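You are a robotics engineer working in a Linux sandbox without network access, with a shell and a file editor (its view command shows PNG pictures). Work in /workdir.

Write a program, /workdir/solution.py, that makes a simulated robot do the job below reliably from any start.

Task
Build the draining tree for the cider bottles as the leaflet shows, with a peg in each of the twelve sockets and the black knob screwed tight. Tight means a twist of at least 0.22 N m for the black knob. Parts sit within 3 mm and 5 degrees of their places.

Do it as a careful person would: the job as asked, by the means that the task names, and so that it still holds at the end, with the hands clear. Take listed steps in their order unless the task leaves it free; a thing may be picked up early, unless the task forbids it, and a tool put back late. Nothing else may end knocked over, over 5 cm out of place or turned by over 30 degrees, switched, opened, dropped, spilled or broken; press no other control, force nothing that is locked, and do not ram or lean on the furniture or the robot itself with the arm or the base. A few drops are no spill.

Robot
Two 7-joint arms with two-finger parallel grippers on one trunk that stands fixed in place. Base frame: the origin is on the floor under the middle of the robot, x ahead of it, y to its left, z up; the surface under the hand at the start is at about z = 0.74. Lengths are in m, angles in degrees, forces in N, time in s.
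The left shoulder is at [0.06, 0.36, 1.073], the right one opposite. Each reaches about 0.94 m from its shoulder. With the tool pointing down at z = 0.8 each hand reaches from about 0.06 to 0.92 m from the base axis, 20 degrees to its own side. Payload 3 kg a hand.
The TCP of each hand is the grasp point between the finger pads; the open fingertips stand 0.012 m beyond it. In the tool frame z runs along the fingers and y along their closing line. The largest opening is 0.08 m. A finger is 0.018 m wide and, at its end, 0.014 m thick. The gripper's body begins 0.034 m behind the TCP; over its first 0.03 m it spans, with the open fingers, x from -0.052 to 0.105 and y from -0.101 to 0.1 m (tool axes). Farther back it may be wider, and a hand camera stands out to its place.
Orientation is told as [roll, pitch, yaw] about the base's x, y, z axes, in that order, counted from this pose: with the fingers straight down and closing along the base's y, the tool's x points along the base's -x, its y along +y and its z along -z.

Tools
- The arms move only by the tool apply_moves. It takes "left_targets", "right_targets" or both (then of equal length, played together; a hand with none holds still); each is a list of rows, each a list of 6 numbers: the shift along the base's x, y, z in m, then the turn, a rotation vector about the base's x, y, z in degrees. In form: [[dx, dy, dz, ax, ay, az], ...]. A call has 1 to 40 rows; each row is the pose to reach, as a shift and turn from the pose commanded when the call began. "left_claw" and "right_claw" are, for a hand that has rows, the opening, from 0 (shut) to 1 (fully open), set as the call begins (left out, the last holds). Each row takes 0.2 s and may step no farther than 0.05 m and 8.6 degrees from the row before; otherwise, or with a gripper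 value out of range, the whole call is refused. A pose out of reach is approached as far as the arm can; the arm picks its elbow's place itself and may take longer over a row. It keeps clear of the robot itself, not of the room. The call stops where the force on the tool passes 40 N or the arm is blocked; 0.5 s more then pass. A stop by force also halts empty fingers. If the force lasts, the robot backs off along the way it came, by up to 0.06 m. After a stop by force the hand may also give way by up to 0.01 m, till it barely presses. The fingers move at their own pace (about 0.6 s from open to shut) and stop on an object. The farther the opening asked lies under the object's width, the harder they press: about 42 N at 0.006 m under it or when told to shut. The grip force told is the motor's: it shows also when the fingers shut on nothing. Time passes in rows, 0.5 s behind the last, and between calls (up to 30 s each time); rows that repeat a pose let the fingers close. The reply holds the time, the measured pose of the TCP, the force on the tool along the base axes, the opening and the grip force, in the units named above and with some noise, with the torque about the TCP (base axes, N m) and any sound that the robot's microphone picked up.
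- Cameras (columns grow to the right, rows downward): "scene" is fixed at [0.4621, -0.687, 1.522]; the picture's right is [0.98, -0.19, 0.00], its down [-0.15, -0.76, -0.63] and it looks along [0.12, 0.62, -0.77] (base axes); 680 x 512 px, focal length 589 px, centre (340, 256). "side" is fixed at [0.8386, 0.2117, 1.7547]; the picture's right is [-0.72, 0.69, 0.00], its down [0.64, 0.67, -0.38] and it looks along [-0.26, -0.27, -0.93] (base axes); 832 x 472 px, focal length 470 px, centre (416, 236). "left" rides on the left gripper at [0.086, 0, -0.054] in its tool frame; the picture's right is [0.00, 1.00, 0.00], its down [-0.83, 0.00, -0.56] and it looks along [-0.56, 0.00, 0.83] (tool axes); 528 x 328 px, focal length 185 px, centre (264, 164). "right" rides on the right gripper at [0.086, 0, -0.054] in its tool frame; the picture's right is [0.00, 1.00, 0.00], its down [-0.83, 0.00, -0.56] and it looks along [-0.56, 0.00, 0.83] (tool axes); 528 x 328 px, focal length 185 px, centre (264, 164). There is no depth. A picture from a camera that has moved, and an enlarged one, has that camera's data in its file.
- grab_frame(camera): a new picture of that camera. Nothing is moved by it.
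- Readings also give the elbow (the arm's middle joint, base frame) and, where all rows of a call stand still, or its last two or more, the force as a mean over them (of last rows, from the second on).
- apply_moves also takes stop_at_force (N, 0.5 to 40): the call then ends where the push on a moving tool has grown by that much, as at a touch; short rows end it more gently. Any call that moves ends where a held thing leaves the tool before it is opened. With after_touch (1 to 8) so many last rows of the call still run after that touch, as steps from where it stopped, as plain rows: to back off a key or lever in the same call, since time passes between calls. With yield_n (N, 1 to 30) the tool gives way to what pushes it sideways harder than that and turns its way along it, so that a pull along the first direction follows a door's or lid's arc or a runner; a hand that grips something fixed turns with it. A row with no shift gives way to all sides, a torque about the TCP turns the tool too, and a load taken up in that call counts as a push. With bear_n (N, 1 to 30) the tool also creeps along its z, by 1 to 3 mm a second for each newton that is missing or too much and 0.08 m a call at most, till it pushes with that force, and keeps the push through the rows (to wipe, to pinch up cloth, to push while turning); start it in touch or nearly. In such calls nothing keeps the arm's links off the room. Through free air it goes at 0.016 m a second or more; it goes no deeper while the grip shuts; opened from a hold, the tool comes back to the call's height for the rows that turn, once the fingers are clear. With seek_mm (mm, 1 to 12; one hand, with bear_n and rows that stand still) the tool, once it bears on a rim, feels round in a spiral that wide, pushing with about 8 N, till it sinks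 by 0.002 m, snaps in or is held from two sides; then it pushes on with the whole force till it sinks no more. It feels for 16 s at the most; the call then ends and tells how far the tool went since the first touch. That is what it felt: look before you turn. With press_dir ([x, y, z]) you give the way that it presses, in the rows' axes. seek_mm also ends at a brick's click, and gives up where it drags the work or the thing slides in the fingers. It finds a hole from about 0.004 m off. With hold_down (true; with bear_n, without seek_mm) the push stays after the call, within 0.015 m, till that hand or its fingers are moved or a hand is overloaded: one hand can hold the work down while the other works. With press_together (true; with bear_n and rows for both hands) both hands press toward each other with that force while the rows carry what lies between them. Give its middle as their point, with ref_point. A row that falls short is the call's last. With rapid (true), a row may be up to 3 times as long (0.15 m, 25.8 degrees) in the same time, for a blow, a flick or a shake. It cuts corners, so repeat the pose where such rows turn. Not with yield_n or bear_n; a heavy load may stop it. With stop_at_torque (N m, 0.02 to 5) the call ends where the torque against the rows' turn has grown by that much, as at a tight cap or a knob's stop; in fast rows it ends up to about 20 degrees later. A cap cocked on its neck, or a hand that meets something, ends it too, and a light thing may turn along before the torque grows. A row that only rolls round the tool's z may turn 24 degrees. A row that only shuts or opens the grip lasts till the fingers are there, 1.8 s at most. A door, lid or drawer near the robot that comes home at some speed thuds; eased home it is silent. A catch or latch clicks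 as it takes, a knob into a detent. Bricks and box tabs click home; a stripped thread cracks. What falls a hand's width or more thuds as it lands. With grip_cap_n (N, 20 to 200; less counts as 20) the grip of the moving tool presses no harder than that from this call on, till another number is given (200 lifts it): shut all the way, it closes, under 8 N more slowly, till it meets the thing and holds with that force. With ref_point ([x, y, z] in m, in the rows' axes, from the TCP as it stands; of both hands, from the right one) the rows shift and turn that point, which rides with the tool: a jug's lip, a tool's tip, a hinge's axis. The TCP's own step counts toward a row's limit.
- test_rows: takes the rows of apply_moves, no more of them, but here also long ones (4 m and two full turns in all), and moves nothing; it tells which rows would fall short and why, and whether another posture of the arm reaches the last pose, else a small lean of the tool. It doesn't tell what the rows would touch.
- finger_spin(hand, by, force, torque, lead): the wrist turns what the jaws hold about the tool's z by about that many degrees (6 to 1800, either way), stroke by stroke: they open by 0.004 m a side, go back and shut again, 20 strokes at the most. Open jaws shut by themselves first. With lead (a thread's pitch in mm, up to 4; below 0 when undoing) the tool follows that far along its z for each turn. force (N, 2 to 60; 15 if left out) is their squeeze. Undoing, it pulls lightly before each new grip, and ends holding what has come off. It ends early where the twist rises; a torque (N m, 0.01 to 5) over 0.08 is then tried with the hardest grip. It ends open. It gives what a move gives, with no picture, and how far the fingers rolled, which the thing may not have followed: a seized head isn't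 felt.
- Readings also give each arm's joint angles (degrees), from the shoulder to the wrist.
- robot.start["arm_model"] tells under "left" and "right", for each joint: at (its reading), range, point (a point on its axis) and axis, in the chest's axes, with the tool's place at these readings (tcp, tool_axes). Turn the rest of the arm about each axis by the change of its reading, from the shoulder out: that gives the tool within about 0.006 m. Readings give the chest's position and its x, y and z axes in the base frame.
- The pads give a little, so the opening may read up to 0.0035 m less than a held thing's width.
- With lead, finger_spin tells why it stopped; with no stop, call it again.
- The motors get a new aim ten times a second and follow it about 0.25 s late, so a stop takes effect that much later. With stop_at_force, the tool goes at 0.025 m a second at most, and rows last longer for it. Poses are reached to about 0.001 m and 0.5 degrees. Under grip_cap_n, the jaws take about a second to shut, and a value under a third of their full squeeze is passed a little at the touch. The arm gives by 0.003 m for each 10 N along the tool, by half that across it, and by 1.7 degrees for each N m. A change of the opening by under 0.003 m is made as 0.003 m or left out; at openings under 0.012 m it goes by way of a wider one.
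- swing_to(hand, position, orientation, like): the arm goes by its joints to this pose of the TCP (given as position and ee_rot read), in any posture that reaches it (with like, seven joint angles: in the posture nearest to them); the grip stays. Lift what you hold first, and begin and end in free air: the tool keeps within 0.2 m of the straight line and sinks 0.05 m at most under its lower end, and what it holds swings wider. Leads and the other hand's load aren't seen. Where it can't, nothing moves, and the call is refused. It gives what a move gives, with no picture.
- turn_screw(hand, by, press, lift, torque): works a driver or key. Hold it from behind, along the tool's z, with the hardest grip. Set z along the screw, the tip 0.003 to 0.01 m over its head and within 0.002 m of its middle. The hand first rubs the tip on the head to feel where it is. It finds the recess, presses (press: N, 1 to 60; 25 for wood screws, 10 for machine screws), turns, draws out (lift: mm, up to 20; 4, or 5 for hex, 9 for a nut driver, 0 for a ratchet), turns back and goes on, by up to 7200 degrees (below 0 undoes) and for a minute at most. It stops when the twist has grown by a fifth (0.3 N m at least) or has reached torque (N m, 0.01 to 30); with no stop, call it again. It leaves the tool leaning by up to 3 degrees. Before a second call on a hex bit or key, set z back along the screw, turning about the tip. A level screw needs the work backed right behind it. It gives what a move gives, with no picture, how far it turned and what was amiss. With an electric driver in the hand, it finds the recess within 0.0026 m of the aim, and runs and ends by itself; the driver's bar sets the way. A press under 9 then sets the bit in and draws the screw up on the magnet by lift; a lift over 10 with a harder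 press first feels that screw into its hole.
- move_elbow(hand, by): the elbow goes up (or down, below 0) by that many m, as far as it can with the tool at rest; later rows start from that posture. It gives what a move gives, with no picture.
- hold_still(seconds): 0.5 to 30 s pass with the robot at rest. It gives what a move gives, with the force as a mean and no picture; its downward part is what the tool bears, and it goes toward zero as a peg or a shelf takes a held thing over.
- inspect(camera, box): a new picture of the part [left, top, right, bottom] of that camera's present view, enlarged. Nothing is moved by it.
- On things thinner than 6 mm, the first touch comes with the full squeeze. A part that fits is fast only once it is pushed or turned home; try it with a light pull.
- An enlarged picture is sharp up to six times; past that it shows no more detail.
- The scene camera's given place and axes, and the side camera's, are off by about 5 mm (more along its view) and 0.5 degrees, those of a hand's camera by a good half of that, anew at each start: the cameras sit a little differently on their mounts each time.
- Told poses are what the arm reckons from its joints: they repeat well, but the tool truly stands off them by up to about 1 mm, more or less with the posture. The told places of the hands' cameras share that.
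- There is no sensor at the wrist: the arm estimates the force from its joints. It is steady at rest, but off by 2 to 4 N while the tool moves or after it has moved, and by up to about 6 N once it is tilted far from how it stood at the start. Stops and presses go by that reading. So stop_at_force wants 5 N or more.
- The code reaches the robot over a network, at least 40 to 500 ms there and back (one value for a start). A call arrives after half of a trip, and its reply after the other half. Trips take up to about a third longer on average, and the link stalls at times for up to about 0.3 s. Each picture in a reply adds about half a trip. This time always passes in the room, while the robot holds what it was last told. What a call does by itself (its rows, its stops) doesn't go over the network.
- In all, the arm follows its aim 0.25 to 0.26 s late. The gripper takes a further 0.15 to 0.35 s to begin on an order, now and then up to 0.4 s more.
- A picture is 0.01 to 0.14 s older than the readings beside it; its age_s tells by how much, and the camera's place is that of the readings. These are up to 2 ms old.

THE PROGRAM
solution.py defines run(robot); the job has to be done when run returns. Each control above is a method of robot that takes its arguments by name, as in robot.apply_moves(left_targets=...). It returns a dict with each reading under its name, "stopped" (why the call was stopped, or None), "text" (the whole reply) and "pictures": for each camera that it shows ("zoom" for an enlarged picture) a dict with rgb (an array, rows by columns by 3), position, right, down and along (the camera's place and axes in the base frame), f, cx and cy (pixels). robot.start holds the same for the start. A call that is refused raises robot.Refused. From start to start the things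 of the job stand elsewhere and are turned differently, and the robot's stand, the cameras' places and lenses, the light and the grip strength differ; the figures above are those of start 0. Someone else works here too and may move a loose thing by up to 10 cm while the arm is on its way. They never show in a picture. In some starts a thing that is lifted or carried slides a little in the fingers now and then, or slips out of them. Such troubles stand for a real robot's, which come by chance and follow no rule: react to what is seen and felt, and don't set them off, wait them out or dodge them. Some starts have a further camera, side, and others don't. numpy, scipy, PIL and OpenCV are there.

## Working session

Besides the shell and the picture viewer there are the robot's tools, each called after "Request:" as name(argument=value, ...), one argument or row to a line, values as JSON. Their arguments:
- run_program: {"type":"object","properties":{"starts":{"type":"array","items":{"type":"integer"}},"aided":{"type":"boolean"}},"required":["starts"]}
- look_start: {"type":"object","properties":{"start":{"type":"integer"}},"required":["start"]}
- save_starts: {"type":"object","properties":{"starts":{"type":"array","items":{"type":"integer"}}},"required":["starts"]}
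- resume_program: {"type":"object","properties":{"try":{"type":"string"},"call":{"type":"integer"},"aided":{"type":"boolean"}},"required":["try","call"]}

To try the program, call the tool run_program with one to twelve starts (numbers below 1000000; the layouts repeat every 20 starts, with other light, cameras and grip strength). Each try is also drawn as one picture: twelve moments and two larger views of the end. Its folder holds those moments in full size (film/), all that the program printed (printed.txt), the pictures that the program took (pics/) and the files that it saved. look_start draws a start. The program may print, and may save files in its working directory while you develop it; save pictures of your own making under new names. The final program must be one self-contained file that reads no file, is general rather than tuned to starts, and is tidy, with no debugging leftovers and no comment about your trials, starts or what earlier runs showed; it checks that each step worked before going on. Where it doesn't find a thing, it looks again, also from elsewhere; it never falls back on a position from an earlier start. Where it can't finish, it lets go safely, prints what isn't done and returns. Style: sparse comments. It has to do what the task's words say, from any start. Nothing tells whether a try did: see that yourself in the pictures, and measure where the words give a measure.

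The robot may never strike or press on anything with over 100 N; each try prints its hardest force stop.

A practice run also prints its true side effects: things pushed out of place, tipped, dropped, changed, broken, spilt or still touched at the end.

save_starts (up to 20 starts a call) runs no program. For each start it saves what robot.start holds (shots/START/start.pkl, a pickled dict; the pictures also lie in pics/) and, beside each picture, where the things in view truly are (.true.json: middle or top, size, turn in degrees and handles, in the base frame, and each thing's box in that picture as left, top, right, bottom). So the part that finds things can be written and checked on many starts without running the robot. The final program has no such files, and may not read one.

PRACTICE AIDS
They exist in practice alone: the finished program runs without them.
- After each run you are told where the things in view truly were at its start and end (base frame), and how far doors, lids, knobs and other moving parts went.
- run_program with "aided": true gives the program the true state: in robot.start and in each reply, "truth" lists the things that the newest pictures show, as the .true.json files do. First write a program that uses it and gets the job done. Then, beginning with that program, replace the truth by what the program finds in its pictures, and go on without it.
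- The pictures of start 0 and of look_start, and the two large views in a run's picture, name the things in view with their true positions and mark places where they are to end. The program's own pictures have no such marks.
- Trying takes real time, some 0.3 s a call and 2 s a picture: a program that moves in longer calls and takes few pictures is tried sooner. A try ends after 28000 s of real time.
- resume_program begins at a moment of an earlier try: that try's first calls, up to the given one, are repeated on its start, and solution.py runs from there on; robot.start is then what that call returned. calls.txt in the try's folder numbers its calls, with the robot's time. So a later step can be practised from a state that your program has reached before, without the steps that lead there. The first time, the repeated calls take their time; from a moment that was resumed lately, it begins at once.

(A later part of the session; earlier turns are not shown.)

```bash
cd /workdir && cat src/a_math.py src/b_shapes.py src/m_hand.py
```

```text
"""Builds the bottle draining tree: hub, six pegs, spacer, hub, washer, knob, six pegs."""
from collections import namedtuple
from copy import copy
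from functools import cached_property

import cv2
import numpy as np
from scipy.ndimage import gaussian_filter1d
from scipy.spatial import cKDTree
from scipy.spatial.transform import Rotation

HANDS = ("left", "right")
UP = np.array([0.0, 0.0, 1.0])
DOWNWARD = np.diag([-1.0, 1.0, -1.0])


# ---------------------------------------------------------------- geometry

def unit(v):
    v = np.asarray(v, float)
    return v / np.maximum(np.linalg.norm(v, axis=-1, keepdims=True), 1e-12)


def norm(v):
    return np.linalg.norm(v, axis=-1)


def rot(vector):
    return Rotation.from_rotvec(np.array(vector, float), degrees=True).as_matrix()


def rotvec(R):
    return Rotation.from_matrix(R).as_rotvec(degrees=True)


def pose(p=(0, 0, 0), R=np.eye(3)):
    T = np.eye(4)
    T[:3, :3], T[:3, 3] = R, p
    return T


def inv(T):
    return pose(-T[:3, :3].T @ T[:3, 3], T[:3, :3].T)


def apply(T, points):
    return np.asarray(points, float) @ T[:3, :3].T + T[:3, 3]


def spin(angle):
    return pose(R=rot([0, 0, angle]))


def rise(height):
    return pose([0, 0, height])


def tool(heading, tilt):
    """Fingers lean by tilt toward heading; a positive tilt lowers the camera's side."""
    return rot([0, 0, heading]) @ rot([0, -tilt, 0]) @ DOWNWARD


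def yaw_of(T):
    return np.degrees(np.arctan2(T[1, 0], T[0, 0]))


def lean_of(T):
    return np.degrees(np.arccos(np.clip(T[2, 2], -1, 1)))


def along(direction, distances):
    """Shifts by each of the distances, as poses."""
    return np.array([pose(np.asarray(direction) * d) for d in distances])


def wrap(angle, period):
    return (angle + period / 2) % period - period / 2


# ---------------------------------------------------------------- colours

def ramp(value, low, high):
    return np.clip((value - low) / (high - low), 0, 1)


def excess(rgb, a, b):
    return (rgb[..., a] - rgb[..., b]) / (rgb[..., a] + rgb[..., b] + 10)


def red(rgb):
    return ramp(excess(rgb, 0, 1), 0.16, 0.3)


def yellow(rgb):
    return ramp(excess(rgb, 1, 2) - 1.3 * np.abs(excess(rgb, 0, 1)), 0.06, 0.14)


def blue(rgb):
    return ramp(excess(rgb, 2, 1), 0.075, 0.13)


def black(rgb):
    return ramp(rgb.max(-1), 125, 80) * ramp(np.abs(excess(rgb, 0, 2)), 0.14, 0.07)


def warm(rgb):
    return ramp(excess(rgb, 0, 2), -0.08, 0.02) * ramp(rgb[..., 0], 35, 70)


def wood(rgb):
    return ramp(excess(rgb, 0, 2), 0.07, 0.15) * (1 - red(rgb))


def table_colour(rgb):
    return ramp(excess(rgb, 2, 0), 0.03, 0.08)


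def any_colour(rgb):
    return np.ones(rgb.shape[:-1], np.float32)


# ---------------------------------------------------------------- shapes

class Shape:
    """A union of cylinders (end, end, radius), boxes (low, high) and bare edges (end, end, way inward).

    alike tells how much the shape's colour just outside an edge speaks against that edge.
    """

    def __init__(self, colour, cylinders=(), boxes=(), edges=(), spacing=0.0015, alike=1.0):
        self.colour, self.spacing, self.alike = colour, spacing, alike
        self.edges = np.array(edges, float)
        self.cylinders = [(np.array(a, float), np.array(b, float), r) for a, b, r in cylinders]
        self.boxes = [(np.array(a, float), np.array(b, float)) for a, b in boxes]

    @cached_property
    def middle(self):
        return (self.balls[:, :3].min(0) + self.balls[:, :3].max(0)) / 2

    @cached_property
    def radius(self):
        return (norm(self.balls[:, :3] - self.middle) + self.balls[:, 3]).max() + 0.001

    @cached_property
    def balls(self):
        """Rows of (x, y, z, radius) that stand for the shape as an obstacle."""
        rows = []
        for a, b, r in self.cylinders:
            axis, length = unit(b - a), norm(b - a)
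            e1 = unit(np.cross(axis, [0.3, 1, 0]))
            t = np.linspace(0, 2 * np.pi, int(1000 * r) + 2, endpoint=False)[:, None]
            ring = r * (np.cos(t) * e1 + np.sin(t) * np.cross(axis, e1))
            steps = int(length / 0.007) + 2
            if r < 0.01:
                rows += [[*(a + d * axis), r] for d in np.linspace(r, length - r, steps)]
            for centre in np.linspace(a, b, 2 if r < 0.01 else steps):
                rows += [[*p, 0] for p in centre + ring]
        for low, high in self.boxes:
            ticks = [np.linspace(a, b, int((b - a) / (4 * self.spacing)) + 2) for a, b in zip(low, high)]
            rows += [[*p, 0] for p in np.stack(np.meshgrid(*ticks), -1).reshape(-1, 3)]
        return np.array(rows)

    def hits(self, eye, rays):
        """Distance at which each ray enters the shape."""
        first = np.full(len(rays), np.inf)
        for a, b, r in self.cylinders:
            axis, w = unit(b - a), eye - a
            h, rate = w @ axis, rays @ axis + 1e-12
            square, half = np.maximum(1 - rate ** 2, 1e-12), rays @ w - rate * h
            root = np.sqrt(np.maximum(half ** 2 - square * (w @ w - h * h - r * r), 0))
            caps = np.stack([-h / rate, (norm(b - a) - h) / rate])
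            enter = np.maximum((-half - root) / square, caps.min(0))
            leave = np.minimum((-half + root) / square, caps.max(0))
            first = np.where((enter < leave) & (leave > 0), np.minimum(first, enter), first)
        for low, high in self.boxes:
            t = (np.stack([low, high])[:, None] - eye) / (rays + 1e-12)
            enter, leave = t.min(0).max(1), t.max(0).min(1)
            first = np.where((enter < leave) & (leave > 0), np.minimum(first, enter), first)
        return first

    def outline(self, eye):
        """Points of the silhouette seen from eye, and the way outward at each."""
        points, tangents, inner = [], [], []

        def line(a, b, inside):
            n = max(1, int(norm(b - a) / self.spacing))
            points.append(a + (np.arange(n)[:, None] + 0.5) / n * (b - a))
            tangents.append(np.tile(b - a, (n, 1)))
            inner.append(points[-1] + inside)

        for a, b, r in self.cylinders:
            axis = unit(b - a)
            w = eye - a - (eye - a) @ axis * axis + 1e-9
            e1 = unit(w)
            e2 = np.cross(axis, e1)
            c = min(r / norm(w), 1)
            for side in (1, -1):
                out = r * (c * e1 + side * np.sqrt(1 - c * c) * e2)
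                line(a + out, b + out, -out)
            t = np.linspace(0, 2 * np.pi, int(2 * np.pi * r / self.spacing) + 6, endpoint=False)[:, None]
            for end in (a, b):
                points.append(end + r * (np.cos(t) * e1 + np.sin(t) * e2))
                tangents.append(np.cos(t) * e2 - np.sin(t) * e1)
                inner.append(np.tile(end, (len(t), 1)))
        for low, high in self.boxes:
            for k, i, j in np.ndindex(3, 2, 2):
                a = low + (high - low) * np.roll([0, i, j], k)
                b = low + (high - low) * np.roll([1, i, j], k)
                line(a, b, (low + high - a - b) / 2)
        for edge in self.edges:
            line(*edge)
        points, tangents, inner = map(np.vstack, (points, tangents, inner))
        out = unit(np.cross(tangents, points - eye))
        out *= np.sign(((points - inner) * out).sum(1, keepdims=True))
        keep = np.isinf(self.hits(eye, unit(points + 0.0002 * out - eye)))
        keep &= np.isinf(self.hits(eye, unit(points + 0.001 * out - eye)))
        return points[keep], out[keep]


def upright(*steps):
    return [((0, 0, low), (0, 0, high), r) for low, high, r in steps]


TABLE = 0.74
BOSS_TOP, SHOULDER, ROD_TOP = 0.030, 0.2125, 0.232
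PEG_LENGTH, SOCKET_DEPTH = 0.11, 0.030
HEIGHTS = {"hub": 0.066, "spacer": 0.045, "washer": 0.010, "knob": 0.034}
LEAFLET_LEAN = pose(R=rot([0, 28.5, 0]))
SOCKETS = [spin(60 * k) @ pose([0.0363, 0, 0.0342], rot([0, 35, 0])) for k in range(6)]
HOLES = [pose([x, y, 0.004]) for x in (-0.048, 0, 0.048) for y in (-0.024, 0.024)]

SHAPES = {
    "hub": Shape(red, upright((0, 0.066, 0.0129), (0, 0.005, 0.025))
                 + [(apply(S, [0, 0, -0.034]), S[:3, 3], 0.0083) for S in SOCKETS]),
    "spacer": Shape(blue, upright((0, 0.045, 0.013))),
    "washer": Shape(yellow, upright((0, 0.010, 0.017))),
    "knob": Shape(black, upright((0, 0.019, 0.0115), (0.019, 0.031, 0.0195), (0.031, 0.034, 0.015))),
    "peg": Shape(wood, upright((0.0017, 0.1083, 0.005), (0, PEG_LENGTH, 0.0037)), alike=0.6),
    "dish": Shape(warm, upright((0.021, 0.022, 0.1088)), spacing=0.005),
    "rod": Shape(any_colour, upright((BOSS_TOP, SHOULDER, 0.006), (SHOULDER, 0.2315, 0.004)), alike=0),
    "block": Shape(wood, boxes=[((-0.07, -0.044, 0), (0.07, 0.044, 0.03))], spacing=0.003),
    "leaflet": Shape(warm, boxes=[((-0.001, -0.21, 0), (0.001, 0.21, 0.3))], spacing=0.005),
}


def mirrored(boxes):
    return boxes + [((a[0], -b[1], a[2]), (b[0], -a[1], b[2])) for a, b in boxes]


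PAD_CORNERS = np.array([[8.7, 0, 9.0], [8.7, 9.33, 9.0], [8.7, 9.33, -6.05],
                        [8.7, 8.17, -6.05], [-8.7, 8.17, -6.05], [-8.7, 0, -6.05]]) / 1000


def pads(gap):
    """The straight edges of the black finger pads, as the hand camera sees them."""
    edges = []
    for side in (1, -1):
        c = (PAD_CORNERS + [0, gap / 2, 0]) * [1, side, 1]
        for i, inward in ((0, (0, 0, -1)), (1, (0, -side, 0)), (3, (0, -side, 0)), (4, (1, 0, 0))):
            edges.append((0.88 * c[i] + 0.12 * c[i + 1], 0.12 * c[i] + 0.88 * c[i + 1], inward))
    return Shape(black, edges=edges, spacing=0.0005)


def gripper(gap):
    y = gap / 2
    fingers = [((-0.009, y, -0.006), (0.009, y + 0.014, 0.012)),
               ((-0.0105, y + 0.005, -0.02), (0.0105, y + 0.022, -0.006)),
               ((-0.0105, y, -0.036), (0.0105, y + 0.027, -0.02))]
    body = [((-0.021, -0.102, -0.11), (0.021, 0.102, -0.034)),
            ((-0.052, -0.015, -0.081), (-0.021, 0.015, -0.044)),
            ((0.021, -0.009, -0.102), (0.078, 0.009, -0.064)),
            ((-0.046, -0.046, -0.26), (0.046, 0.046, -0.105)),
            ((-0.04, -0.1, -0.155), (0.04, 0.1, -0.1))]
    return Shape(any_colour, boxes=mirrored(fingers) + body, spacing=0.05)


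Body = namedtuple("Body", "shape T")


class Thing:
    """Something on the table; base is the block or the dish that carries it."""

    def __init__(self, kind, T, base=None):
        self.kind, self.shape, self.T, self.base = kind, SHAPES[kind], T, base

    @property
    def points(self):
        return apply(self.T, self.shape.balls[:, :3])


# ---------------------------------------------------------------- one hand

class Trouble(Exception):
    """A step went otherwise than planned."""


class Hand:
    def __init__(self, robot, name, reading):
        self.robot, self.name, self.reading = robot, name, reading
        self.chain = Chain(robot.start, name)
        self.side = 1 if name == "left" else -1
        self.lens = robot.start["pictures"][name]
        self.mount, self.gain = MOUNT, 1.0
        self.held, self.hold = None, None
        self.rest = self.posture_for(pose([0.4, 0.36 * self.side, 1.2], DOWNWARD))
        self.parking = self.posture_for(pose([0.27, 0.62 * self.side, 1.16], tool(30 * self.side, 0)))

    @property
    def T(self):
        return read_pose(self.reading, self.name)

    @property
    def q(self):
        return np.array(self.reading[self.name + "_joint angles"], float)

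    @property
    def gap(self):
        return self.reading[self.name + "_finger_gap"]

    def posture_for(self, T):
        q, reached = self.chain.solve(T[None], [[0, 15, 0, 100, 0, 70, 0]], 40, ease=0.3)
        return q[0] if reached[0] else None

    def call(self, control, **arguments):
        reply = getattr(self.robot, control)(**arguments)
        self.reading.update(reply)
        if self.held:
            self.held.T = self.T @ self.hold
        return reply

    def follow(self, poses, force=None):
        """Leads the tool through the poses. Tells whether it came to the end."""
        T = self.T
        rows = [[*(P[:3, 3] - T[:3, 3]).tolist(), *rotvec(P[:3, :3] @ T[:3, :3].T).tolist()] for P in poses]
        guard = {"stop_at_force": force} if force else {}
        return not self.call("apply_moves", **{self.name + "_targets": rows}, **guard)["stopped"]

    def move(self, goal, force=None, step=0.025):
        return self.follow(straight(self.T, goal, step), force)

    def slide(self, goal, axis, force):
        """Steps onto the line through goal along axis, then goes down that line."""
        height = (self.T[:3, 3] - goal[:3, 3]) @ axis
        onto = pose(axis * height) @ goal
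        return self.follow(straight(self.T, onto, 0.01) + straight(onto, goal, 0.012), force)

    def open(self, gap):
        self.call("apply_moves", **{self.name + "_targets": [[0] * 6], self.name + "_claw": min(gap / 0.08, 1)})

    def swing(self, goal):
        """Goes to a posture along the straight line of the joints."""
        line = joint_line(self.q, goal)
        poses = self.chain.forward(line)[0]
        p = poses[:, :3, 3]
        bulge = norm(p - np.linspace(p[0], p[-1], len(p))).max()
        if bulge > 0.14 or p[:, 2].min() < min(p[0, 2], p[-1, 2]) - 0.035:
            self.swing(line[len(line) // 2])
            return self.swing(goal)
        angles = Rotation.from_matrix(poses[-1, :3, :3] @ DOWNWARD).as_euler("xyz", degrees=True)
        try:
            done = not self.call("swing_to", hand=self.name, position=p[-1].tolist(),
                                 orientation=angles.tolist(), like=goal.tolist())["stopped"]
        except self.robot.Refused:
            done = all(self.follow(poses[k:k + 40]) for k in range(1, len(poses), 40))
        if not done:
            raise Trouble("the arm was stopped on its way")

    def camera(self):
        return self.T @ self.mount

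    def picture(self, points=None, margin=0.01):
        """The whole view, or the part of it round the points."""
        if points is None:
            return self.call("grab_frame", camera=self.name)["pictures"][self.name]
        view = View(self.lens, self.camera())
        pixels = view.project(points)
        border = view.f * margin / norm(points - view.eye).min()
        low, high = pixels.min(0) - border, pixels.max(0) + border
        half = np.minimum(max(((high - low) / view.size).max(), 1 / 6), 1) * view.size / 2
        centre = np.clip((low + high) / 2, half, view.size - half)
        box = np.round([*(centre - half), *(centre + half)]).astype(int).tolist()
        return self.call("inspect", camera=self.name, box=box)["pictures"]["zoom"]


def straight(a, b, step):
    shift, turn = b[:3, 3] - a[:3, 3], rotvec(b[:3, :3] @ a[:3, :3].T)
    n = int(max(norm(shift) / step, norm(turn) / 6)) + 1
    return [pose(a[:3, 3] + shift * k / n, rot(turn * k / n) @ a[:3, :3]) for k in range(1, n + 1)]
```

```bash
cd /workdir && cat src/c_vision.py src/k_kin.py
```

```text
# ---------------------------------------------------------------- pictures

class View:
    """A picture with its camera's pose, and the bodies that may hide things in it."""

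    def __init__(self, picture, camera, gain=1.0, blockers=()):
        self.rgb = np.asarray(picture["rgb"], np.float32) * np.float32(gain)
        self.f, self.centre = picture["f"], np.array([picture["cx"], picture["cy"]])
        self.size = np.array(self.rgb.shape[1::-1])
        self.camera, self.eye, self.blockers = camera, camera[:3, 3], list(blockers)
        self.maps = {}

    def project(self, points):
        q = (points - self.eye) @ self.camera[:3, :3]
        return self.centre + self.f * q[..., :2] / np.maximum(q[..., 2:], 1e-4)

    def ray(self, pixels):
        return unit((pixels - self.centre) / self.f @ self.camera[:3, :2].T + self.camera[:3, 2])

    def ground(self, pixels, z):
        rays = self.ray(pixels)
        return self.eye + rays * (z - self.eye[2]) / np.minimum(rays[..., 2:], -1e-3)

    def inside(self, pixels, border=0):
        return ((pixels > border) & (pixels < self.size - border)).all(-1)

    def sees(self, points):
        seen = self.inside(self.project(points), 3)
        rays, distance = unit(points - self.eye), norm(points - self.eye)
        for body in self.blockers:
            eye = apply(inv(body.T), self.eye)
            local = rays @ body.T[:3, :3]
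            near = seen & (norm(np.cross(local, body.shape.middle - eye)) < body.shape.radius)
            if near.any():
                seen[near] = body.shape.hits(eye, local[near]) > distance[near]
        return seen

    def without(self, *things):
        view = copy(self)
        view.blockers = [b for b in self.blockers if not any(b is t for t in things)]
        return view

    def colour_map(self, colour):
        if colour not in self.maps:
            self.maps[colour] = colour(cv2.GaussianBlur(self.rgb, (0, 0), 0.8)).astype(np.float32)
        return self.maps[colour]

    def outline(self, shape, T):
        points, out = shape.outline(apply(inv(T), self.eye))
        seen = self.sees(apply(T, points + 0.001 * out)) & self.sees(apply(T, points - 0.001 * out))
        return points[seen], out[seen]

    def coverage(self, colour):
        """The colour map, and which of its pixels aren't hidden."""
        pixels = np.stack(np.meshgrid(*[np.arange(2, n, 4.0) for n in self.size]), -1)
        seen = self.sees(self.ground(pixels.reshape(-1, 2), TABLE + 0.002))
        return self.colour_map(colour), cv2.resize(seen.reshape(pixels.shape[:2]).astype(np.float32), tuple(self.size))


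def sample(image, pixels):
    pixels = np.clip(pixels - 0.5, -10, 5000).astype(np.float32)
    return cv2.remap(image, pixels[..., 0], pixels[..., 1], cv2.INTER_LINEAR, borderMode=cv2.BORDER_REPLICATE)


def vote(views, shape, T, shifts, band=0.002):
    """For each shift of the pose: how well the colour stops at the shape's outline."""
    total, count = np.zeros(len(shifts)), 0
    for view in views:
        points, out = view.outline(shape, T)
        if len(points):
            every = slice(None, None, 1 + len(points) // 120)
            for side, weight in ((-1, 1), (1, -shape.alike)):
                pixels = view.project(apply(T, (points + side * band * out)[every]) + shifts[:, None])
                total += weight * sample(view.colour_map(shape.colour), pixels).sum(1)
            count += pixels.shape[1]
    return total / (count + 10)


def sweep(views, shape, poses, shifts, band=0.002):
    """The best of the poses and shifts, and its vote."""
    votes = np.array([vote(views, shape, T, shifts, band) for T in poses])
    i, j = np.unravel_index(votes.argmax(), votes.shape)
    return pose(shifts[j]) @ poses[i], votes[i, j]


def grid(reach, step, a=(1, 0, 0), b=(0, 1, 0)):
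    t = np.arange(-round(reach / step), round(reach / step) + 1) * step
    return (t[:, None, None] * np.array(a) + t[None, :, None] * np.array(b)).reshape(-1, 3)


def find_edges(view, shape, pixels, normals, reach):
    """How far along each normal the shape's edge lies, and whether there is one."""
    step, pad = 0.5, 8
    t = np.arange(-int(reach / step) - pad, int(reach / step) + pad + 1) * step
    lines = pixels[:, None] + t[:, None] * normals[:, None]
    across = normals[:, None, ::-1] * [1, -1]
    profile = sum(sample(view.rgb, lines + k * across) for k in (-1.2, 0, 1.2)) / 3
    slope = norm(gaussian_filter1d(profile, 1.0 / step, axis=1, order=1)) / step
    colour = shape.colour(gaussian_filter1d(profile, 0.7 / step, axis=1))
    score = np.sqrt(slope) * np.maximum(np.roll(colour, 5, 1) - shape.alike * np.roll(colour, -5, 1), 0)
    score *= (slope >= np.roll(slope, 1, 1)) & (slope > np.roll(slope, -1, 1)) & (slope > 1.5)
    score *= 1 - 0.5 * (t / t[-1]) ** 2
    i, j = np.arange(len(pixels)), score[:, pad:-pad].argmax(1) + pad
    a, b, c = slope[i, j - 1], slope[i, j], slope[i, j + 1]
    return t[j] + step * 0.5 * (a - c) / np.minimum(a - 2 * b + c, -1e-6), score[i, j] > 0.5


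def fit(views, parts, sigma, frame, reaches=(0.003, 0.002, 0.001, 0.0006)):
    """Moves the (shape, pose) parts as one, about frame, till their outlines lie on the edges.

    sigma tells how far they may shift (m) and turn (degrees). Returns the motion and the
    share of the visible outline that lies on an edge.
    """
    def motion(z):
        return frame @ pose(z[:3] * sigma[:3], rot(z[3:] * sigma[3:])) @ inv(frame)

    sigma, z = np.array(sigma, float), np.zeros(6)
    for reach in reaches:
        M, nudged = motion(z), [motion(z + 1e-3 * e) for e in np.eye(6)]
        gaps, slopes, slack, wanted = [], [], [], 0
        for view in views:
            for shape, T in parts:
                points, out = view.outline(shape, M @ T)
                if len(points) == 0:
                    continue
                pixels = view.project(apply(M @ T, points))
                normals = unit(view.project(apply(M @ T, points + 1e-4 * out)) - pixels)
                scale = view.f / np.median(norm(apply(M @ T, points) - view.eye))
                offset, found = find_edges(view, shape, pixels, normals, max(2.0, reach * scale))
                moved = np.stack([view.project(apply(N @ T, points)) - pixels for N in nudged], 2)
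                slopes.append((moved * normals[..., None]).sum(1)[found] / 1e-3)
                gaps.append(offset[found])
                slack.append(np.full(found.sum(), max(1.0, 0.0005 * scale)))
                wanted += len(points)
        if sum(map(len, gaps)) < 8:
            return M, 0.0
        gaps, J, slack = np.concatenate(gaps), np.vstack(slopes), np.concatenate(slack)
        step = np.zeros(6)
        for _ in range(8):
            error = J @ step - gaps
            spread = max(0.4, 1.48 * np.median(np.abs(error)))
            weight = 1 / (1 + (error / (1.5 * spread)) ** 2) ** 2 / (8 * spread ** 2)
            step = np.linalg.solve(J.T @ (weight[:, None] * J) + np.eye(6), J.T @ (weight * gaps) - z)
        z = z + step
    return motion(z), (np.abs(J @ step - gaps) < slack).sum() / max(wanted, 30)


MOUNT = pose([0.086, 0, -0.054], rot([0, -34.2, 0]) @ rot([0, 0, 90]))


def mount_from_pads(picture, gap, gain):
    """The hand camera's pose in the tool frame, and how well the finger pads bear it out."""
    view = View(picture, MOUNT, gain)
    flat = grid(0.01, 0.001, MOUNT[:3, 0], MOUNT[:3, 1])
    shifts = np.vstack([flat + d * MOUNT[:3, 2] for d in np.arange(-0.012, 0.0121, 0.0015)])
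    T, _ = sweep([view], pads(gap), [np.eye(4)], shifts, 0.001)
    M, share = fit([view], [(pads(gap), T)], [0.003] * 3 + [0.2] * 3, MOUNT, (0.0015, 0.001, 0.0006, 0.0005))
    return inv(M @ T) @ MOUNT, share


# ---------------------------------------------------------------- searching the table

CELL = 0.004
FLOOR = np.stack(np.meshgrid(np.arange(0.15, 1.2, CELL), np.arange(-0.8, 0.85, CELL), [0.0], indexing="ij"), -1)[:, :, 0]
TABLE_COLOUR = np.array([85.0, 105.0, 118.0])
TABLE_SIZE = np.array([0.7, 1.25])

# height and radius of the patch of colour, yaws to try, width of the band across the outline
Looks = namedtuple("Looks", "height radius yaws band")
LOOKS = {
    "dish": Looks(0.02, 0.105, [0], 0.006),
    "block": Looks(0.03, 0.05, range(0, 180, 6), 0.004),
    "hub": Looks(0.03, 0.03, range(0, 60, 10), 0.003),
    "spacer": Looks(0.025, 0.014, [0], 0.003),
    "washer": Looks(0.008, 0.016, [0], 0.003),
    "knob": Looks(0.025, 0.019, [0], 0.003),
}


def white_balance(view):
    points = grid(0.2, 0.02, (1, 0, 0), (0, 2, 0)) + [0.65, 0, TABLE]
    rgb = sample(view.rgb, view.project(points[view.sees(points)])[None])[0]
    cool = excess(rgb, 2, 0)
    return TABLE_COLOUR / np.median(rgb[cool >= np.median(cool)], 0)


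def plan_view(views, colour, height):
    """The colour's strength over the table's cells, as far as the views show them."""
    total, weight = 0, 1e-3
    for view in views:
        pixels = view.project(FLOOR + (TABLE + height) * UP)
        strength, seen = (sample(m, pixels) for m in view.coverage(colour))
        seen *= view.inside(pixels)
        total, weight = total + strength * seen, weight + seen
    return total / weight


def table_bounds(views):
    top = plan_view(views, table_colour, 0) > 0.5
    rows, columns = (np.flatnonzero(n > 0.08 * n.max()) for n in (top.sum(1), top.sum(0)))
    low, high = FLOOR[rows[0], columns[0], :2], FLOOR[rows[-1], columns[-1], :2]
    return low, np.maximum(high, low + TABLE_SIZE)


def patches(views, colour, height, radius, allowed, count):
    """Centres of the strongest patches of that colour and size."""
    strength = plan_view(views, colour, height).astype(np.float32)
    sigma = 0.6 * radius / CELL
    peaks = cv2.GaussianBlur(strength, (0, 0), sigma) - cv2.GaussianBlur(strength, (0, 0), 1.7 * sigma)
    peaks *= allowed
    for _ in range(count):
        best = np.unravel_index(peaks.argmax(), peaks.shape)
        if peaks[best] < 0.03:
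            return
        yield FLOOR[best] + TABLE * UP
        peaks *= norm(FLOOR - FLOOR[best]) > 1.2 * radius


def search(views, kind, allowed, count=5):
    """Places where a thing of that kind may stand, as (vote, pose), the likeliest first."""
    shape, looks, found = SHAPES[kind], LOOKS[kind], []
    for centre in patches(views, shape.colour, looks.height, looks.radius, allowed, count):
        shifts = grid(0.012 + looks.radius / 3, looks.band * 0.7)
        T, score = sweep(views, shape, [pose(centre) @ spin(a) for a in looks.yaws], shifts, looks.band)
        found.append((score, T))
    return sorted(found, key=lambda f: -f[0])


def search_leaflet(views, far_edge):
    found, shape = [], SHAPES["leaflet"]
    for x in far_edge - np.array([0.18, 0.3, 0.42]):
        for y in np.arange(-0.36, 0.4, 0.12):
            poses = [pose([x, y, TABLE]) @ spin(a) @ LEAFLET_LEAN for a in range(-20, 21, 5)]
            found.append(sweep(views, shape, poses, grid(0.06, 0.012), 0.012))
    T = max(found, key=lambda f: f[1])[0]
    return sweep(views, shape, [T @ inv(LEAFLET_LEAN) @ spin(a) @ LEAFLET_LEAN for a in range(-4, 5)],
                 grid(0.024, 0.004), 0.004)


# ---------------------------------------------------------------- arm model

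STRAIGHT_ELBOW = 26
LINK_RADIUS = 0.075


class Chain:
    """Kinematics of one arm, for many postures at once (degrees)."""

    def __init__(self, start, name):
        model = start["arm_model"][name]
        chest = pose(start["chest position"], np.array(start["chest axes"]).T)
        self.at = np.array(model["at"])
        self.low, self.high = np.array(model["range"]).T
        self.low[3] = STRAIGHT_ELBOW
        self.points = apply(chest, model["point"])
        self.axes = unit(np.array(model["axis"]) @ chest[:3, :3].T)
        self.cross = np.array([np.cross(np.eye(3), a) for a in self.axes])
        axes = Rotation.from_matrix(np.array(model["tool_axes"]).T).as_matrix()
        self.tcp = chest @ pose(model["tcp"], axes)

    def forward(self, q):
        angle = np.radians(q - self.at)[..., None, None]
        R, t = np.tile(np.eye(3), (len(q), 1, 1)), np.zeros((len(q), 3))
        points, axes = [], []
        for j, K in enumerate(self.cross):
            points.append(R @ self.points[j] + t)
            axes.append(R @ self.axes[j])
            R = R @ (np.eye(3) + np.sin(angle[:, j]) * K + (1 - np.cos(angle[:, j])) * (K @ K))
            t = points[-1] - R @ self.points[j]
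        T = np.tile(np.eye(4), (len(q), 1, 1))
        T[:, :3, :3], T[:, :3, 3] = R, t
        return T @ self.tcp, np.stack(points, 1), np.stack(axes, 1)

    def solve(self, targets, q, rounds=30, ease=0.0):
        """Postures for the targets from the seeds q, and which of them get there."""
        q = np.array(q, float)
        weight = np.array([1, 1, 1, 0.25, 0.25, 0.25])
        for k in range(rounds + 1):
            T, points, axes = self.forward(q)
            turn = Rotation.from_matrix(targets[:, :3, :3] @ T[:, :3, :3].swapaxes(1, 2)).as_rotvec()
            error = np.hstack([targets[:, :3, 3] - T[:, :3, 3], turn]) * weight
            if k == rounds:
                return q, norm(error) < 0.001
            J = np.concatenate([np.cross(axes, T[:, None, :3, 3] - points), axes], 2) * weight
            back = J @ np.linalg.inv(J.swapaxes(1, 2) @ J + 2e-4 * np.eye(6))
            step = np.degrees(back @ error[..., None])[..., 0]
            if ease and k < rounds - 4:
                pull = ease * self.relief(q)
                step += pull - (back @ (pull[:, None] @ J).swapaxes(1, 2))[..., 0]
            step /= np.maximum(1, np.abs(step).max(1, keepdims=True) / 25)
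            q = np.clip(q + step, self.low + 1, self.high - 1)

    def margin(self, q):
        return np.minimum(q - self.low, self.high - q).min(-1)

    def relief(self, q):
        away = np.maximum(0, 30 - (q - self.low)) - np.maximum(0, 30 - (self.high - q))
        return away - q * [0, 0, 0.4, 0, 0.1, 0, 0]


def link_balls(joints):
    """Centres of balls of LINK_RADIUS along the arm, from the elbow to the last joint."""
    t = np.linspace(0, 1, 7)[:, None]
    forearm = joints[:, None, 3] * (1 - t) + joints[:, None, 5] * t
    return np.concatenate([forearm, joints[:, None, 6] * 0.5 + joints[:, None, 5] * 0.5], 1)


def read_pose(reading, name):
    R = Rotation.from_euler("xyz", reading[name + "_ee_rot"], degrees=True).as_matrix()
    return pose(reading[name + "_position"], R @ DOWNWARD)
```

```bash
cd /workdir && cat src/l_plan.py src/z_debug.py mock.py mk.sh
```

```text
# ---------------------------------------------------------------- planning

CAMERA_BOX = (pose([0.092, 0, -0.064], MOUNT[:3, :3]), np.full(3, 0.0125))
CORNERS = np.array(list(np.ndindex(2, 2, 2))) * 2 - 1
FAR = 0.03
SAFE_HEIGHT = 1.14


class Room:
    """The obstacles for one arm."""

    def __init__(self, things, far_edge, extra=np.zeros((0, 4))):
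        balls = [np.column_stack([t.points, t.shape.balls[:, 3] + 0.008 * (t.kind == "leaflet")]) for t in things]
        self.balls = np.vstack(balls + [extra])
        self.tree, self.far_edge = cKDTree(self.balls[:, :3]), far_edge

    def around(self, centres, radius):
        """Free space round balls with these centres, least over the last but one axis."""
        distance, nearest = self.tree.query(centres, distance_upper_bound=np.max(radius) + FAR + 0.1)
        free = distance - np.append(self.balls[:, 3], 0)[nearest]
        free = np.minimum(free, np.minimum(centres[..., 2] - TABLE, self.far_edge + 0.04 - centres[..., 0]))
        return np.minimum((free - radius).min(-1), FAR)

    def tool_space(self, poses, gap):
        """Free space round the gripper at each pose: for the fingers, and for the rest."""
        boxes = [(pose((a + b) / 2), (b - a) / 2) for a, b in gripper(gap).boxes] + [CAMERA_BOX]
        near = self.balls[cKDTree(poses[:, :3, 3]).query(self.balls[:, :3])[0] < 0.4]
        local = (near[:, :3] - poses[:, None, :3, 3]) @ poses[:, :3, :3]
        slack = near[:, 3] + FAR
        which, ball = np.nonzero((np.abs(local[..., 0] - 0.027) < 0.083 + slack)
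                                 & (np.abs(local[..., 1]) < 0.102 + slack) & (local[..., 2] < 0.012 + slack))
        local, free = local[which, ball], np.full((len(boxes), len(poses)), FAR)
        for row, (B, half) in zip(free, boxes):
            beyond = np.abs(apply(inv(B), local)) - half
            np.minimum.at(row, which, norm(np.maximum(beyond, 0)) - near[ball, 3])
            corners = apply(B, CORNERS * half) @ poses[:, :3, :3].swapaxes(1, 2) + poses[:, None, :3, 3]
            row[:] = np.minimum(row, np.minimum(corners[..., 2] - TABLE, self.far_edge + 0.04 - corners[..., 0]).min(1))
        return free[:6].min(0), free[6:].min(0)

    def space(self, chain, postures, gap, load=None):
        """Free space round the arm, the gripper and its load (balls in the tool frame)."""
        poses, joints, _ = chain.forward(postures)
        free = np.minimum(np.minimum(*self.tool_space(poses, gap)), self.around(link_balls(joints), LINK_RADIUS))
        if load is not None:
            centres = load[:, :3] @ poses[:, :3, :3].swapaxes(1, 2) + poses[:, None, :3, 3]
            free = np.minimum(free, self.around(centres, load[:, 3]))
        return free


def rate_strokes(chain, now, room, strokes, gap):
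    """Cost of each straight stroke (a row of tool poses), and the posture in which to begin it."""
    count, steps = strokes.shape[:2]
    fingers, body = (f.reshape(count, steps).min(1) for f in room.tool_space(strokes.reshape(-1, 4, 4), gap))
    cost = 150 * np.maximum(0.015 - body, 0) + 300 * np.maximum(0.005 - fingers, 0)
    free = np.flatnonzero((fingers > 0.001) & (body > 0.0025))
    result, postures = np.full(count, np.inf), np.zeros((count, 7))
    if len(free) == 0:
        return result, postures
    seeds = np.array([[0, 15, 0, 100, 0, 70, wrist] for wrist in (-150, -45, 60)], float)
    index = np.repeat(free, len(seeds))
    first, reached = chain.solve(strokes[index, 0], np.tile(seeds, (len(free), 1)), 24, ease=0.3)
    q, strain = first, np.zeros(len(index))
    for k in range(steps):
        previous = q
        q, ok = chain.solve(strokes[index, k], q, 4)
        links = room.around(link_balls(chain.forward(q)[1]), LINK_RADIUS)
        reached &= ok & (links > 0.01) & (chain.margin(q) > 5) & (np.abs(q - previous).max(1) < 30)
        strain = np.maximum(strain, np.maximum(22 - chain.margin(q), 0) ** 2 / 100 + 50 * (FAR - links))
    total = cost[index] + strain + np.abs(first - now).max(1) / 250 + np.abs(first[:, 2]) / 80
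    total = np.where(reached, total, np.inf).reshape(len(free), -1)
    result[free] = total.min(1)
    postures[free] = first.reshape(len(free), -1, 7)[np.arange(len(free)), total.argmin(1)]
    return result, postures


def ladder(chain, q):
    """Postures that raise the tool from q to the safe height, as far as the arm reaches."""
    T, rungs = chain.forward(q[None])[0], [q]
    for height in np.arange(0.05, SAFE_HEIGHT + 0.1 - T[0, 2, 3], 0.05):
        rungs.append(chain.solve(rise(height) @ T, rungs[-1][None], 8)[0][0])
    return rungs


def joint_line(a, b):
    return np.linspace(a, b, int(np.abs(b - a).max() / 2) + 3)


def route(chain, room, start, goal, gap, load, rest):
    """Postures that lead to goal along straight lines of the joints, clear of all things."""
    def passable(a, b):
        key = (a.tobytes(), b.tobytes())
        if key not in known:
            free = room.space(chain, joint_line(a, b), gap, load)
            ends = [f for f, q in ((free[0], a), (free[-1], b)) if q is start or q is goal]
            known[key] = free.min() > min([0.022] + [0.9 * f - 0.001 for f in ends])
        return known[key]

    known, ups, downs = {}, ladder(chain, start), ladder(chain, goal)
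    pairs = sorted(np.ndindex(len(ups), len(downs)), key=lambda ij: sum(ij) + 0.1 * max(ij))
    for between in ([], [rest]):
        for i, j in pairs:
            way = [start] + ups[i:i + 1] * (i > 0) + between + downs[j:j + 1] * (j > 0) + [goal]
            if all(passable(a, b) for a, b in zip(way, way[1:])):
                return way[1:]
    return None


# width between the pads, height of the grasp point on the part, tilts of the tool to try
Grasp = namedtuple("Grasp", "width height tilts")
GRASPS = {
    "hub": Grasp(0.026, 0.056, (0, 15, -15, 30, 45, 55)),
    "spacer": Grasp(0.026, 0.039, (0, 15, -15, 30, -30, 45)),
    "washer": Grasp(0.034, 0.0, (0, 15, -15, 30)),
    "knob": Grasp(0.039, 0.022, (0, 15, -15, 30)),
    "peg": Grasp(0.010, 0.088, (0, 15, 30, -15, 45, -30, 60)),
}
CLEARANCE = 0.015
HOVER = 0.04
LEAD = 0.025


def grip_pose(kind, tilt):
    """The tool's pose in the frame of a standing part."""
    a = np.radians(tilt)
    dip = 0.012 * np.cos(a) + 0.009 * abs(np.sin(a))
    height = max(GRASPS[kind].height, dip + (0.0435 if kind == "hub" else 0.0015))
    back = 0.0045 if tilt > 50 and kind == "hub" else 0
    return pose([-back, 0, height], tool(0, tilt))


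def pick_strokes(part, grip, turns):
    top = max(TABLE + 0.15 - apply(part.T, grip[:3, 3])[2], HOVER + 0.01)
    heights = along(UP, [top, (top + HOVER) / 2, HOVER, HOVER / 2, 0])
    return np.array([heights @ part.T @ spin(a) @ grip for a in turns])


def place_strokes(seat, grip, turns, entry, last):
    """The part comes along the seat's axis from entry plus the lead down to last."""
    heights = along(UP, np.linspace(entry + LEAD, last, 4 + int((entry - last) / 0.04)))
    return np.array([seat @ spin(a) @ heights @ grip for a in turns])


def lowest_on_rod(rod, seat, grip, gap):
    """How near to its seat the part can be taken before the rod meets the gripper."""
    heights = np.arange(0.24, -0.001, -0.002)
    blocked = Room([rod], np.inf).tool_space(seat @ along(UP, heights) @ grip, gap)[1] < 0.003
    return heights[blocked.argmax() - 1] if blocked.any() else 0.0


# ---- debugging layer (not part of the final program)
import time as _time, pickle as _pickle, sys as _sys, traceback as _tb
np.set_printoptions(precision=1, suppress=True, linewidth=200)
_LOG = open('log.txt', 'w', buffering=1); _JOB = [None]; _N = [0]; _T0 = _time.time()
def _log(*a): print(f"[{_JOB[0].reading['time_s']:.0f}|{_JOB[0].ncalls}]" if _JOB[0] else '', *a, file=_LOG)
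def _truth(T, shape):
    tr = _JOB[0].reading.get('truth') or []
    if len(shape.edges): return ''
    c = apply(T, shape.middle if shape is not SHAPES['dish'] and shape is not SHAPES['rod'] else [0, 0, 0.116])
    if not tr: return ''
    t = min(tr, key=lambda t: norm(c - t['centre']))
    return f" truth{(c - t['centre']) * 1000}" + (f" dyaw {wrap(yaw_of(T) - t['yaw'], 60):.1f}" if 'hub' in t['name'] else '') if norm(c - t['centre']) < 0.02 else ''
_fit = fit
def fit(views, parts, sigma, frame, *a, **k):
    M, share = _fit(views, parts, sigma, frame, *a, **k)
    _N[0] += 1; names = '+'.join(next((n for n, s in SHAPES.items() if s is p[0]), 'pads') for p in parts)
    D = inv(frame) @ M @ frame; who = _sys._getframe(1).f_code.co_name
    _log(f"  fit#{_N[0]} {who} {names} share {share:.2f} d{D[:3, 3] * 1000} r{rotvec(D[:3, :3])} at{(M @ parts[0][1])[:3, 3] * 1000}" + _truth(M @ parts[0][1], parts[0][0]))
    v = views[0]; im = np.clip(v.rgb, 0, 255)[:, :, ::-1].astype(np.uint8).copy()
    for sh, T in parts:
        for u in v.project(apply(M @ T, v.outline(sh, M @ T)[0])): im[int(u[1]), int(u[0])] = (0, 255, 0)
    cv2.putText(im, f"{_N[0]} {who} {share:.2f}", (3, 14), 0, 0.5, (0, 255, 255), 1); cv2.imwrite(f'fit{_N[0]:03d}.jpg', im)
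    return M, share
_call = Hand.call
def _hcall(self, control, **k):
    F0 = self.T
    r = _call(self, control, **k); _JOB[0].ncalls += 1
    extra = [l[:110] for l in r['text'].split('\n') if l.startswith(('heard', 'fingers rolled', 'strokes'))]
    if r['stopped'] or extra: _log(f"  {self.name} {control} {(r['stopped'] or '')[:75]} {extra or ''} p{self.T[:3, 3] * 1000} gap {self.gap}")
    if control == 'swing_to' and np.abs(self.q - k['like']).max() > 12: _log('  posture off', self.q, k['like'])
    if k.get(self.name + '_claw') == 0: _log(f"  grip gap {self.gap}")
    return r
Hand.call = _hcall
def _wrap(cls, name, show=lambda a, r: ''):
    f = getattr(cls, name)
    def g(self, *a, **k):
        t = _time.process_time()
        try: r = f(self, *a, **k)
        except Trouble as e: _log(f"{name}: TROUBLE {e}"); raise
        s = show(a, r)
        if s is not None: _log(f"{name} {s} cpu {_time.process_time() - t:.1f}")
        return r
    setattr(cls, name, g)
_wrap(Job, 'plan', lambda a, p: f"{p.part.kind} {p.hand.name} cost {p.cost:.2f} lean {180 - lean_of(p.grip):.0f} at{p.part.T[:3, 3] * 1000} q{p.posture.round()}")
_wrap(Job, 'feed', lambda a, r: f"left {r * 1000:.1f} F{a[0].reading[a[0].name + '_ft_force']}")
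_wrap(Job, 'bring', lambda a, r: f"last {r[2] * 1000:.0f} q{a[0].q.round()} gap {a[0].gap}")
_wrap(Job, 'find', lambda a, r: a[0].kind)
_wrap(Job, 'notice_moves', lambda a, r: 'MOVED' if r else None)
_wrap(Job, 'survey', lambda a, r: f"{_JOB[0].bounds} " + ' '.join(f"{t.kind}{t.T[:2, 3] * 1000}" for t in _JOB[0].things if t.kind != 'peg'))
_wrap(Job, 'pick', lambda a, r: None if r else 'again')
_init = Job.__init__
def _jinit(self, robot): _init(self, robot); self.ncalls = 0; _JOB[0] = self
Job.__init__ = _jinit
_run = run
def run(robot):
    try: _run(robot)
    except Exception: _log('CRASH', ' < '.join(f'{f.name}:{f.lineno}' for f in _tb.extract_tb(_sys.exc_info()[2])[::-1] if f.name != 'g'), repr(_sys.exc_info()[1])); print('CRASH')
    finally:
        _log(f"real {_time.time() - _T0:.0f} cpu {_time.process_time():.0f}")
        _pickle.dump([(t.kind, t.T) for t in _JOB[0].things], open('things.pkl', 'wb'))
import sys,os,pickle,importlib.util,numpy as np
import lib as L
from lib import *
COL=dict(hub=(130,35,30),spacer=(40,55,90),washer=(200,170,70),knob=(45,46,48),peg=(185,150,115),dish=(205,200,182),rod=(130,128,120),block=(145,120,92),leaflet=(180,172,155))
class Refused(Exception): pass
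class Mock:
    Refused=Refused
    def __init__(s,n,events=None):
        s.start=pickle.load(open(f'/workdir/shots/{n}/start.pkl','rb')); lay=pickle.load(open(f'/workdir/lay/{n}.pkl','rb')); s.near=lay['near']
        s.th=[]; s.t=0; s.rng=np.random.default_rng(n); s.events=events; s.worst=1; s.nspin=0; s.picks=0
        for k,T in lay['things']:
            t=Thing(k,T); s.th.append(t)
            if k=='dish': s.dish=t; s.th.append(Thing('rod',T,t))
            if k=='block': s.th+=[Thing('peg',T@H,t) for H in HOLES]
        s.ch={h:Chain(s.start,h) for h in HANDS}; s.q={h:np.array(s.start[h+'_joint angles'],float) for h in HANDS}
        s.gap={h:0.08 for h in HANDS}; s.held={h:None for h in HANDS}; s.hold={}
        s.mount={h:pose(MOUNT[:3,3]+s.rng.normal(0,0.002,3),rot(s.rng.normal(0,0.17,3))@MOUNT[:3,:3]) for h in HANDS}
    def T(s,h): return s.ch[h].forward(s.q[h][None])[0][0]
    def reply(s,stopped=None,**k):
        r=dict(stopped=stopped,text='',time_s=s.t,**k)
        for h in HANDS:
            T=s.T(h); r[h+'_position']=T[:3,3].round(4).tolist(); r[h+'_ee_rot']=Rotation.from_matrix(T[:3,:3]@DOWNWARD).as_euler('xyz',degrees=True).round(1).tolist()
            r[h+'_joint angles']=s.q[h].round(1).tolist(); r[h+'_finger_gap']=s.gap[h]; r[h+'_ft_force']=[0,0,0]
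        return r
    def setq(s,h,q):
        s.q[h]=q
        if s.held[h]: s.held[h].T=s.T(h)@s.hold[h]
    def watch(s,h,qs,what):
        f=Room([t for t in s.th if t is not s.held[h]],s.near+0.72).space(s.ch[h],np.array(qs),s.gap[h]).min()
        if f<-0.0015: print(f'  mock: {h} touches something in {what} at t={s.t:.0f}: {f*1000:.1f}')
    def stack_top(s,p): return TABLE+BOSS_TOP+sum(HEIGHTS[t.kind] for t in s.th if t.kind in HEIGHTS and t.base is s.dish and t is not p)
    def sunk(s,p):
        if p.kind=='peg':
            for hub in [t for t in s.th if t.kind=='hub' and t.base is s.dish]:
                for S in SOCKETS:
                    for e in(0,0.11):
                        x=apply(inv(hub.T@S),apply(p.T,[0,0,e]))
                        if norm(x[:2])<0.007 and -0.04<x[2]<0: return (-x[2]-(0.03 if norm(x[:2])<0.0025 else 0)),hub
        elif norm((p.T-s.dish.T)[:2,3])<0.012:
            z=min(p.T[2,3],apply(p.T,[0,0,HEIGHTS[p.kind]])[2]); off=norm((p.T-s.dish.T)[:2,3])
            return (TABLE+ROD_TOP if off>0.003 else TABLE+SHOULDER if off>0.0015 and p.kind!='knob' else s.stack_top(p)+0.008*(p.kind=='knob'))-z,s.dish
        return TABLE-p.points[:,2].min()-0.0005,None
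    def apply_moves(s,stop_at_force=None,**k):
        h='left' if 'left_targets' in k else 'right'; rows=np.array(k[h+'_targets'],float); assert len(rows)<=40
        d=np.diff(np.vstack([np.zeros(6),rows]),axis=0); assert norm(d[:,:3]).max()<=0.05
        if h+'_claw' in k:
            g=k[h+'_claw']*0.08; p=s.held[h]
            if p and g>s.gap[h]:
                s.held[h]=None; _,p.base=s.sunk(p)
                if p.base is s.dish: p.T=pose([*s.dish.T[:2,3],s.stack_top(p)])@spin(yaw_of(p.T))
            elif not p:
                for t in s.th:
                    if t.kind in GRASPS and g<GRASPS[t.kind].width<s.gap[h]:
                        x=apply(inv(s.T(h)),apply(t.T,np.outer(np.linspace(0,HEIGHTS.get(t.kind,0.11),40),UP)))
                        m=(np.abs(x[:,0])<0.009)&(np.abs(x[:,1])<s.gap[h]/2)&(np.abs(x[:,2]-0.003)<0.009)
                        if m.any(): s.held[h]=t; s.hold[h]=pose([0,-x[m,1].mean(),0])@inv(s.T(h))@t.T; t.base=None; g=GRASPS[t.kind].width-0.001; s.picks+=1; break
            else: g=s.gap[h]
            s.gap[h]=g
        T0=s.T(h); qs=[s.q[h]]; prev=np.zeros(6)
        for r in rows:
            for f in np.linspace(0,1,(int(norm((r-prev)[:3])/0.001) if stop_at_force and s.held[h] else 0)+2)[1:]:
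                x=prev+(r-prev)*f; q,ok=s.ch[h].solve(pose(T0[:3,3]+x[:3],rot(x[3:])@T0[:3,:3])[None],s.q[h][None],5)
                b=s.sunk(s.held[h])[0] if s.held[h] else 0
                old=s.q[h]; s.setq(h,q[0])
                if s.held[h] and s.sunk(s.held[h])[0]>max(b,0.0005)+1e-4: s.setq(h,old); s.watch(h,qs,'rows'); return s.reply('force')
            if not ok[0]: print('  mock: row out of reach',s.t)
            prev=r; qs.append(s.q[h]); s.t+=0.2
        s.watch(h,qs,'rows'); s.t+=0.5
        if s.events: s.events(s,h,'rows')
        return s.reply()
    def swing_to(s,hand,position,orientation,like):
        s.watch(hand,joint_line(s.q[hand],np.array(like)),'swing'); s.t+=1+np.abs(s.q[hand]-like).max()/50; s.setq(hand,np.array(like))
        if s.events: s.events(s,hand,'swing')
        return s.reply()
    def finger_spin(s,hand,**k):
        s.nspin+=1; s.t+=60; s.apply_moves(**{hand+'_targets':[[0]*6],hand+'_claw':0.7})
        return s.reply('the twist at the wrist rose to the torque asked for' if s.nspin>2 else None)
    def render(s,h,box):
        z=528/(box[2]-box[0]); P=dict(rgb=np.zeros((328,528,3)),f=185.1*z,cx=(264-box[0])*z,cy=(164-box[1])*z)
        T=s.T(h); v=View(P,T@s.mount[h]); uv=np.stack(np.meshgrid(np.arange(528)+.5,np.arange(328)+.5),-1).reshape(-1,2); R=v.ray(uv)
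        g=v.ground(uv,TABLE); dist=norm(g-v.eye); on=(g[:,0]>s.near)&(g[:,0]<s.near+0.72)&(g[:,1]>-0.6)&(g[:,1]<0.7)
        im=np.where(on[:,None],[85.,105,118],[150.,135,110]); y=s.gap[h]/2
        B=[(t.shape,t.T,COL[t.kind]) for t in s.th]+[(Shape(None,boxes=mirrored([((-.0087,y,-.00605),(.0087,y+.00817,.009)),((.008,y,-.00605),(.00871,y+.00933,.009))])),T,(50,50,50)),
           (Shape(None,boxes=mirrored([((-.0086,y+.00817,-.036),(.0086,y+.014,.009))])+[((-.02,-.1,-.11),(.02,.1,-.034))],spacing=0.05),T,(210,210,210))]
        for sh,Tb,c in B:
            e=apply(inv(Tb),v.eye); r=R@Tb[:3,:3]; i=np.flatnonzero(norm(np.cross(r,sh.middle-e))<sh.radius)
            if len(i): d=sh.hits(e,r[i]); m=(d<dist[i])&(d>0); dist[i[m]]=d[m]; im[i[m]]=c
        P['rgb']=np.clip(cv2.GaussianBlur(im.reshape(328,528,3),(0,0),0.8)+s.rng.normal(0,2,(328,528,3)),0,255).astype(np.uint8); return P
    def grab_frame(s,camera): return s.reply(pictures={camera:s.render(camera,[0,0,528,328])})
    def inspect(s,camera,box): return s.reply(pictures={'zoom':s.render(camera,box)})
    def verdict(s):
        on=[t for t in s.th if t.base is s.dish and t.kind!='rod']; on.sort(key=lambda t:t.T[2,3]); hubs=[t for t in on if t.kind=='hub']
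        return ' '.join(t.kind for t in on)+f" pegs {[sum(t.base is h for t in s.th) for h in hubs]} stagger {wrap(yaw_of(hubs[-1].T)-yaw_of(hubs[0].T)-30,60) if hubs else 0:.1f} t={s.t:.0f}"
def go(n,events=None,tag=''):
    d=f'/workdir/mk/{n}{tag}'; os.system(f'rm -rf {d}'); os.makedirs(d); os.chdir(d)
    sp=importlib.util.spec_from_file_location('sol','/workdir/solution.py'); m=importlib.util.module_from_spec(sp); sp.loader.exec_module(m)
    r=Mock(n,events); m.run(r); print(n,tag,r.verdict(),open('log.txt').read().split('\n')[-2]); os.system("grep -h 'CRASH\\|TROUBLE' log.txt | cut -c1-220 | head -5")
if __name__=='__main__':
    for n in sys.argv[1:]: go(int(n))
#!/bin/bash
cd /workdir; cat src/[a-y]_*.py > lib.py; cp lib.py solution.py
if [ "$1" != final ]; then cat src/z_debug.py >> solution.py; fi
python3 -m py_compile solution.py
```

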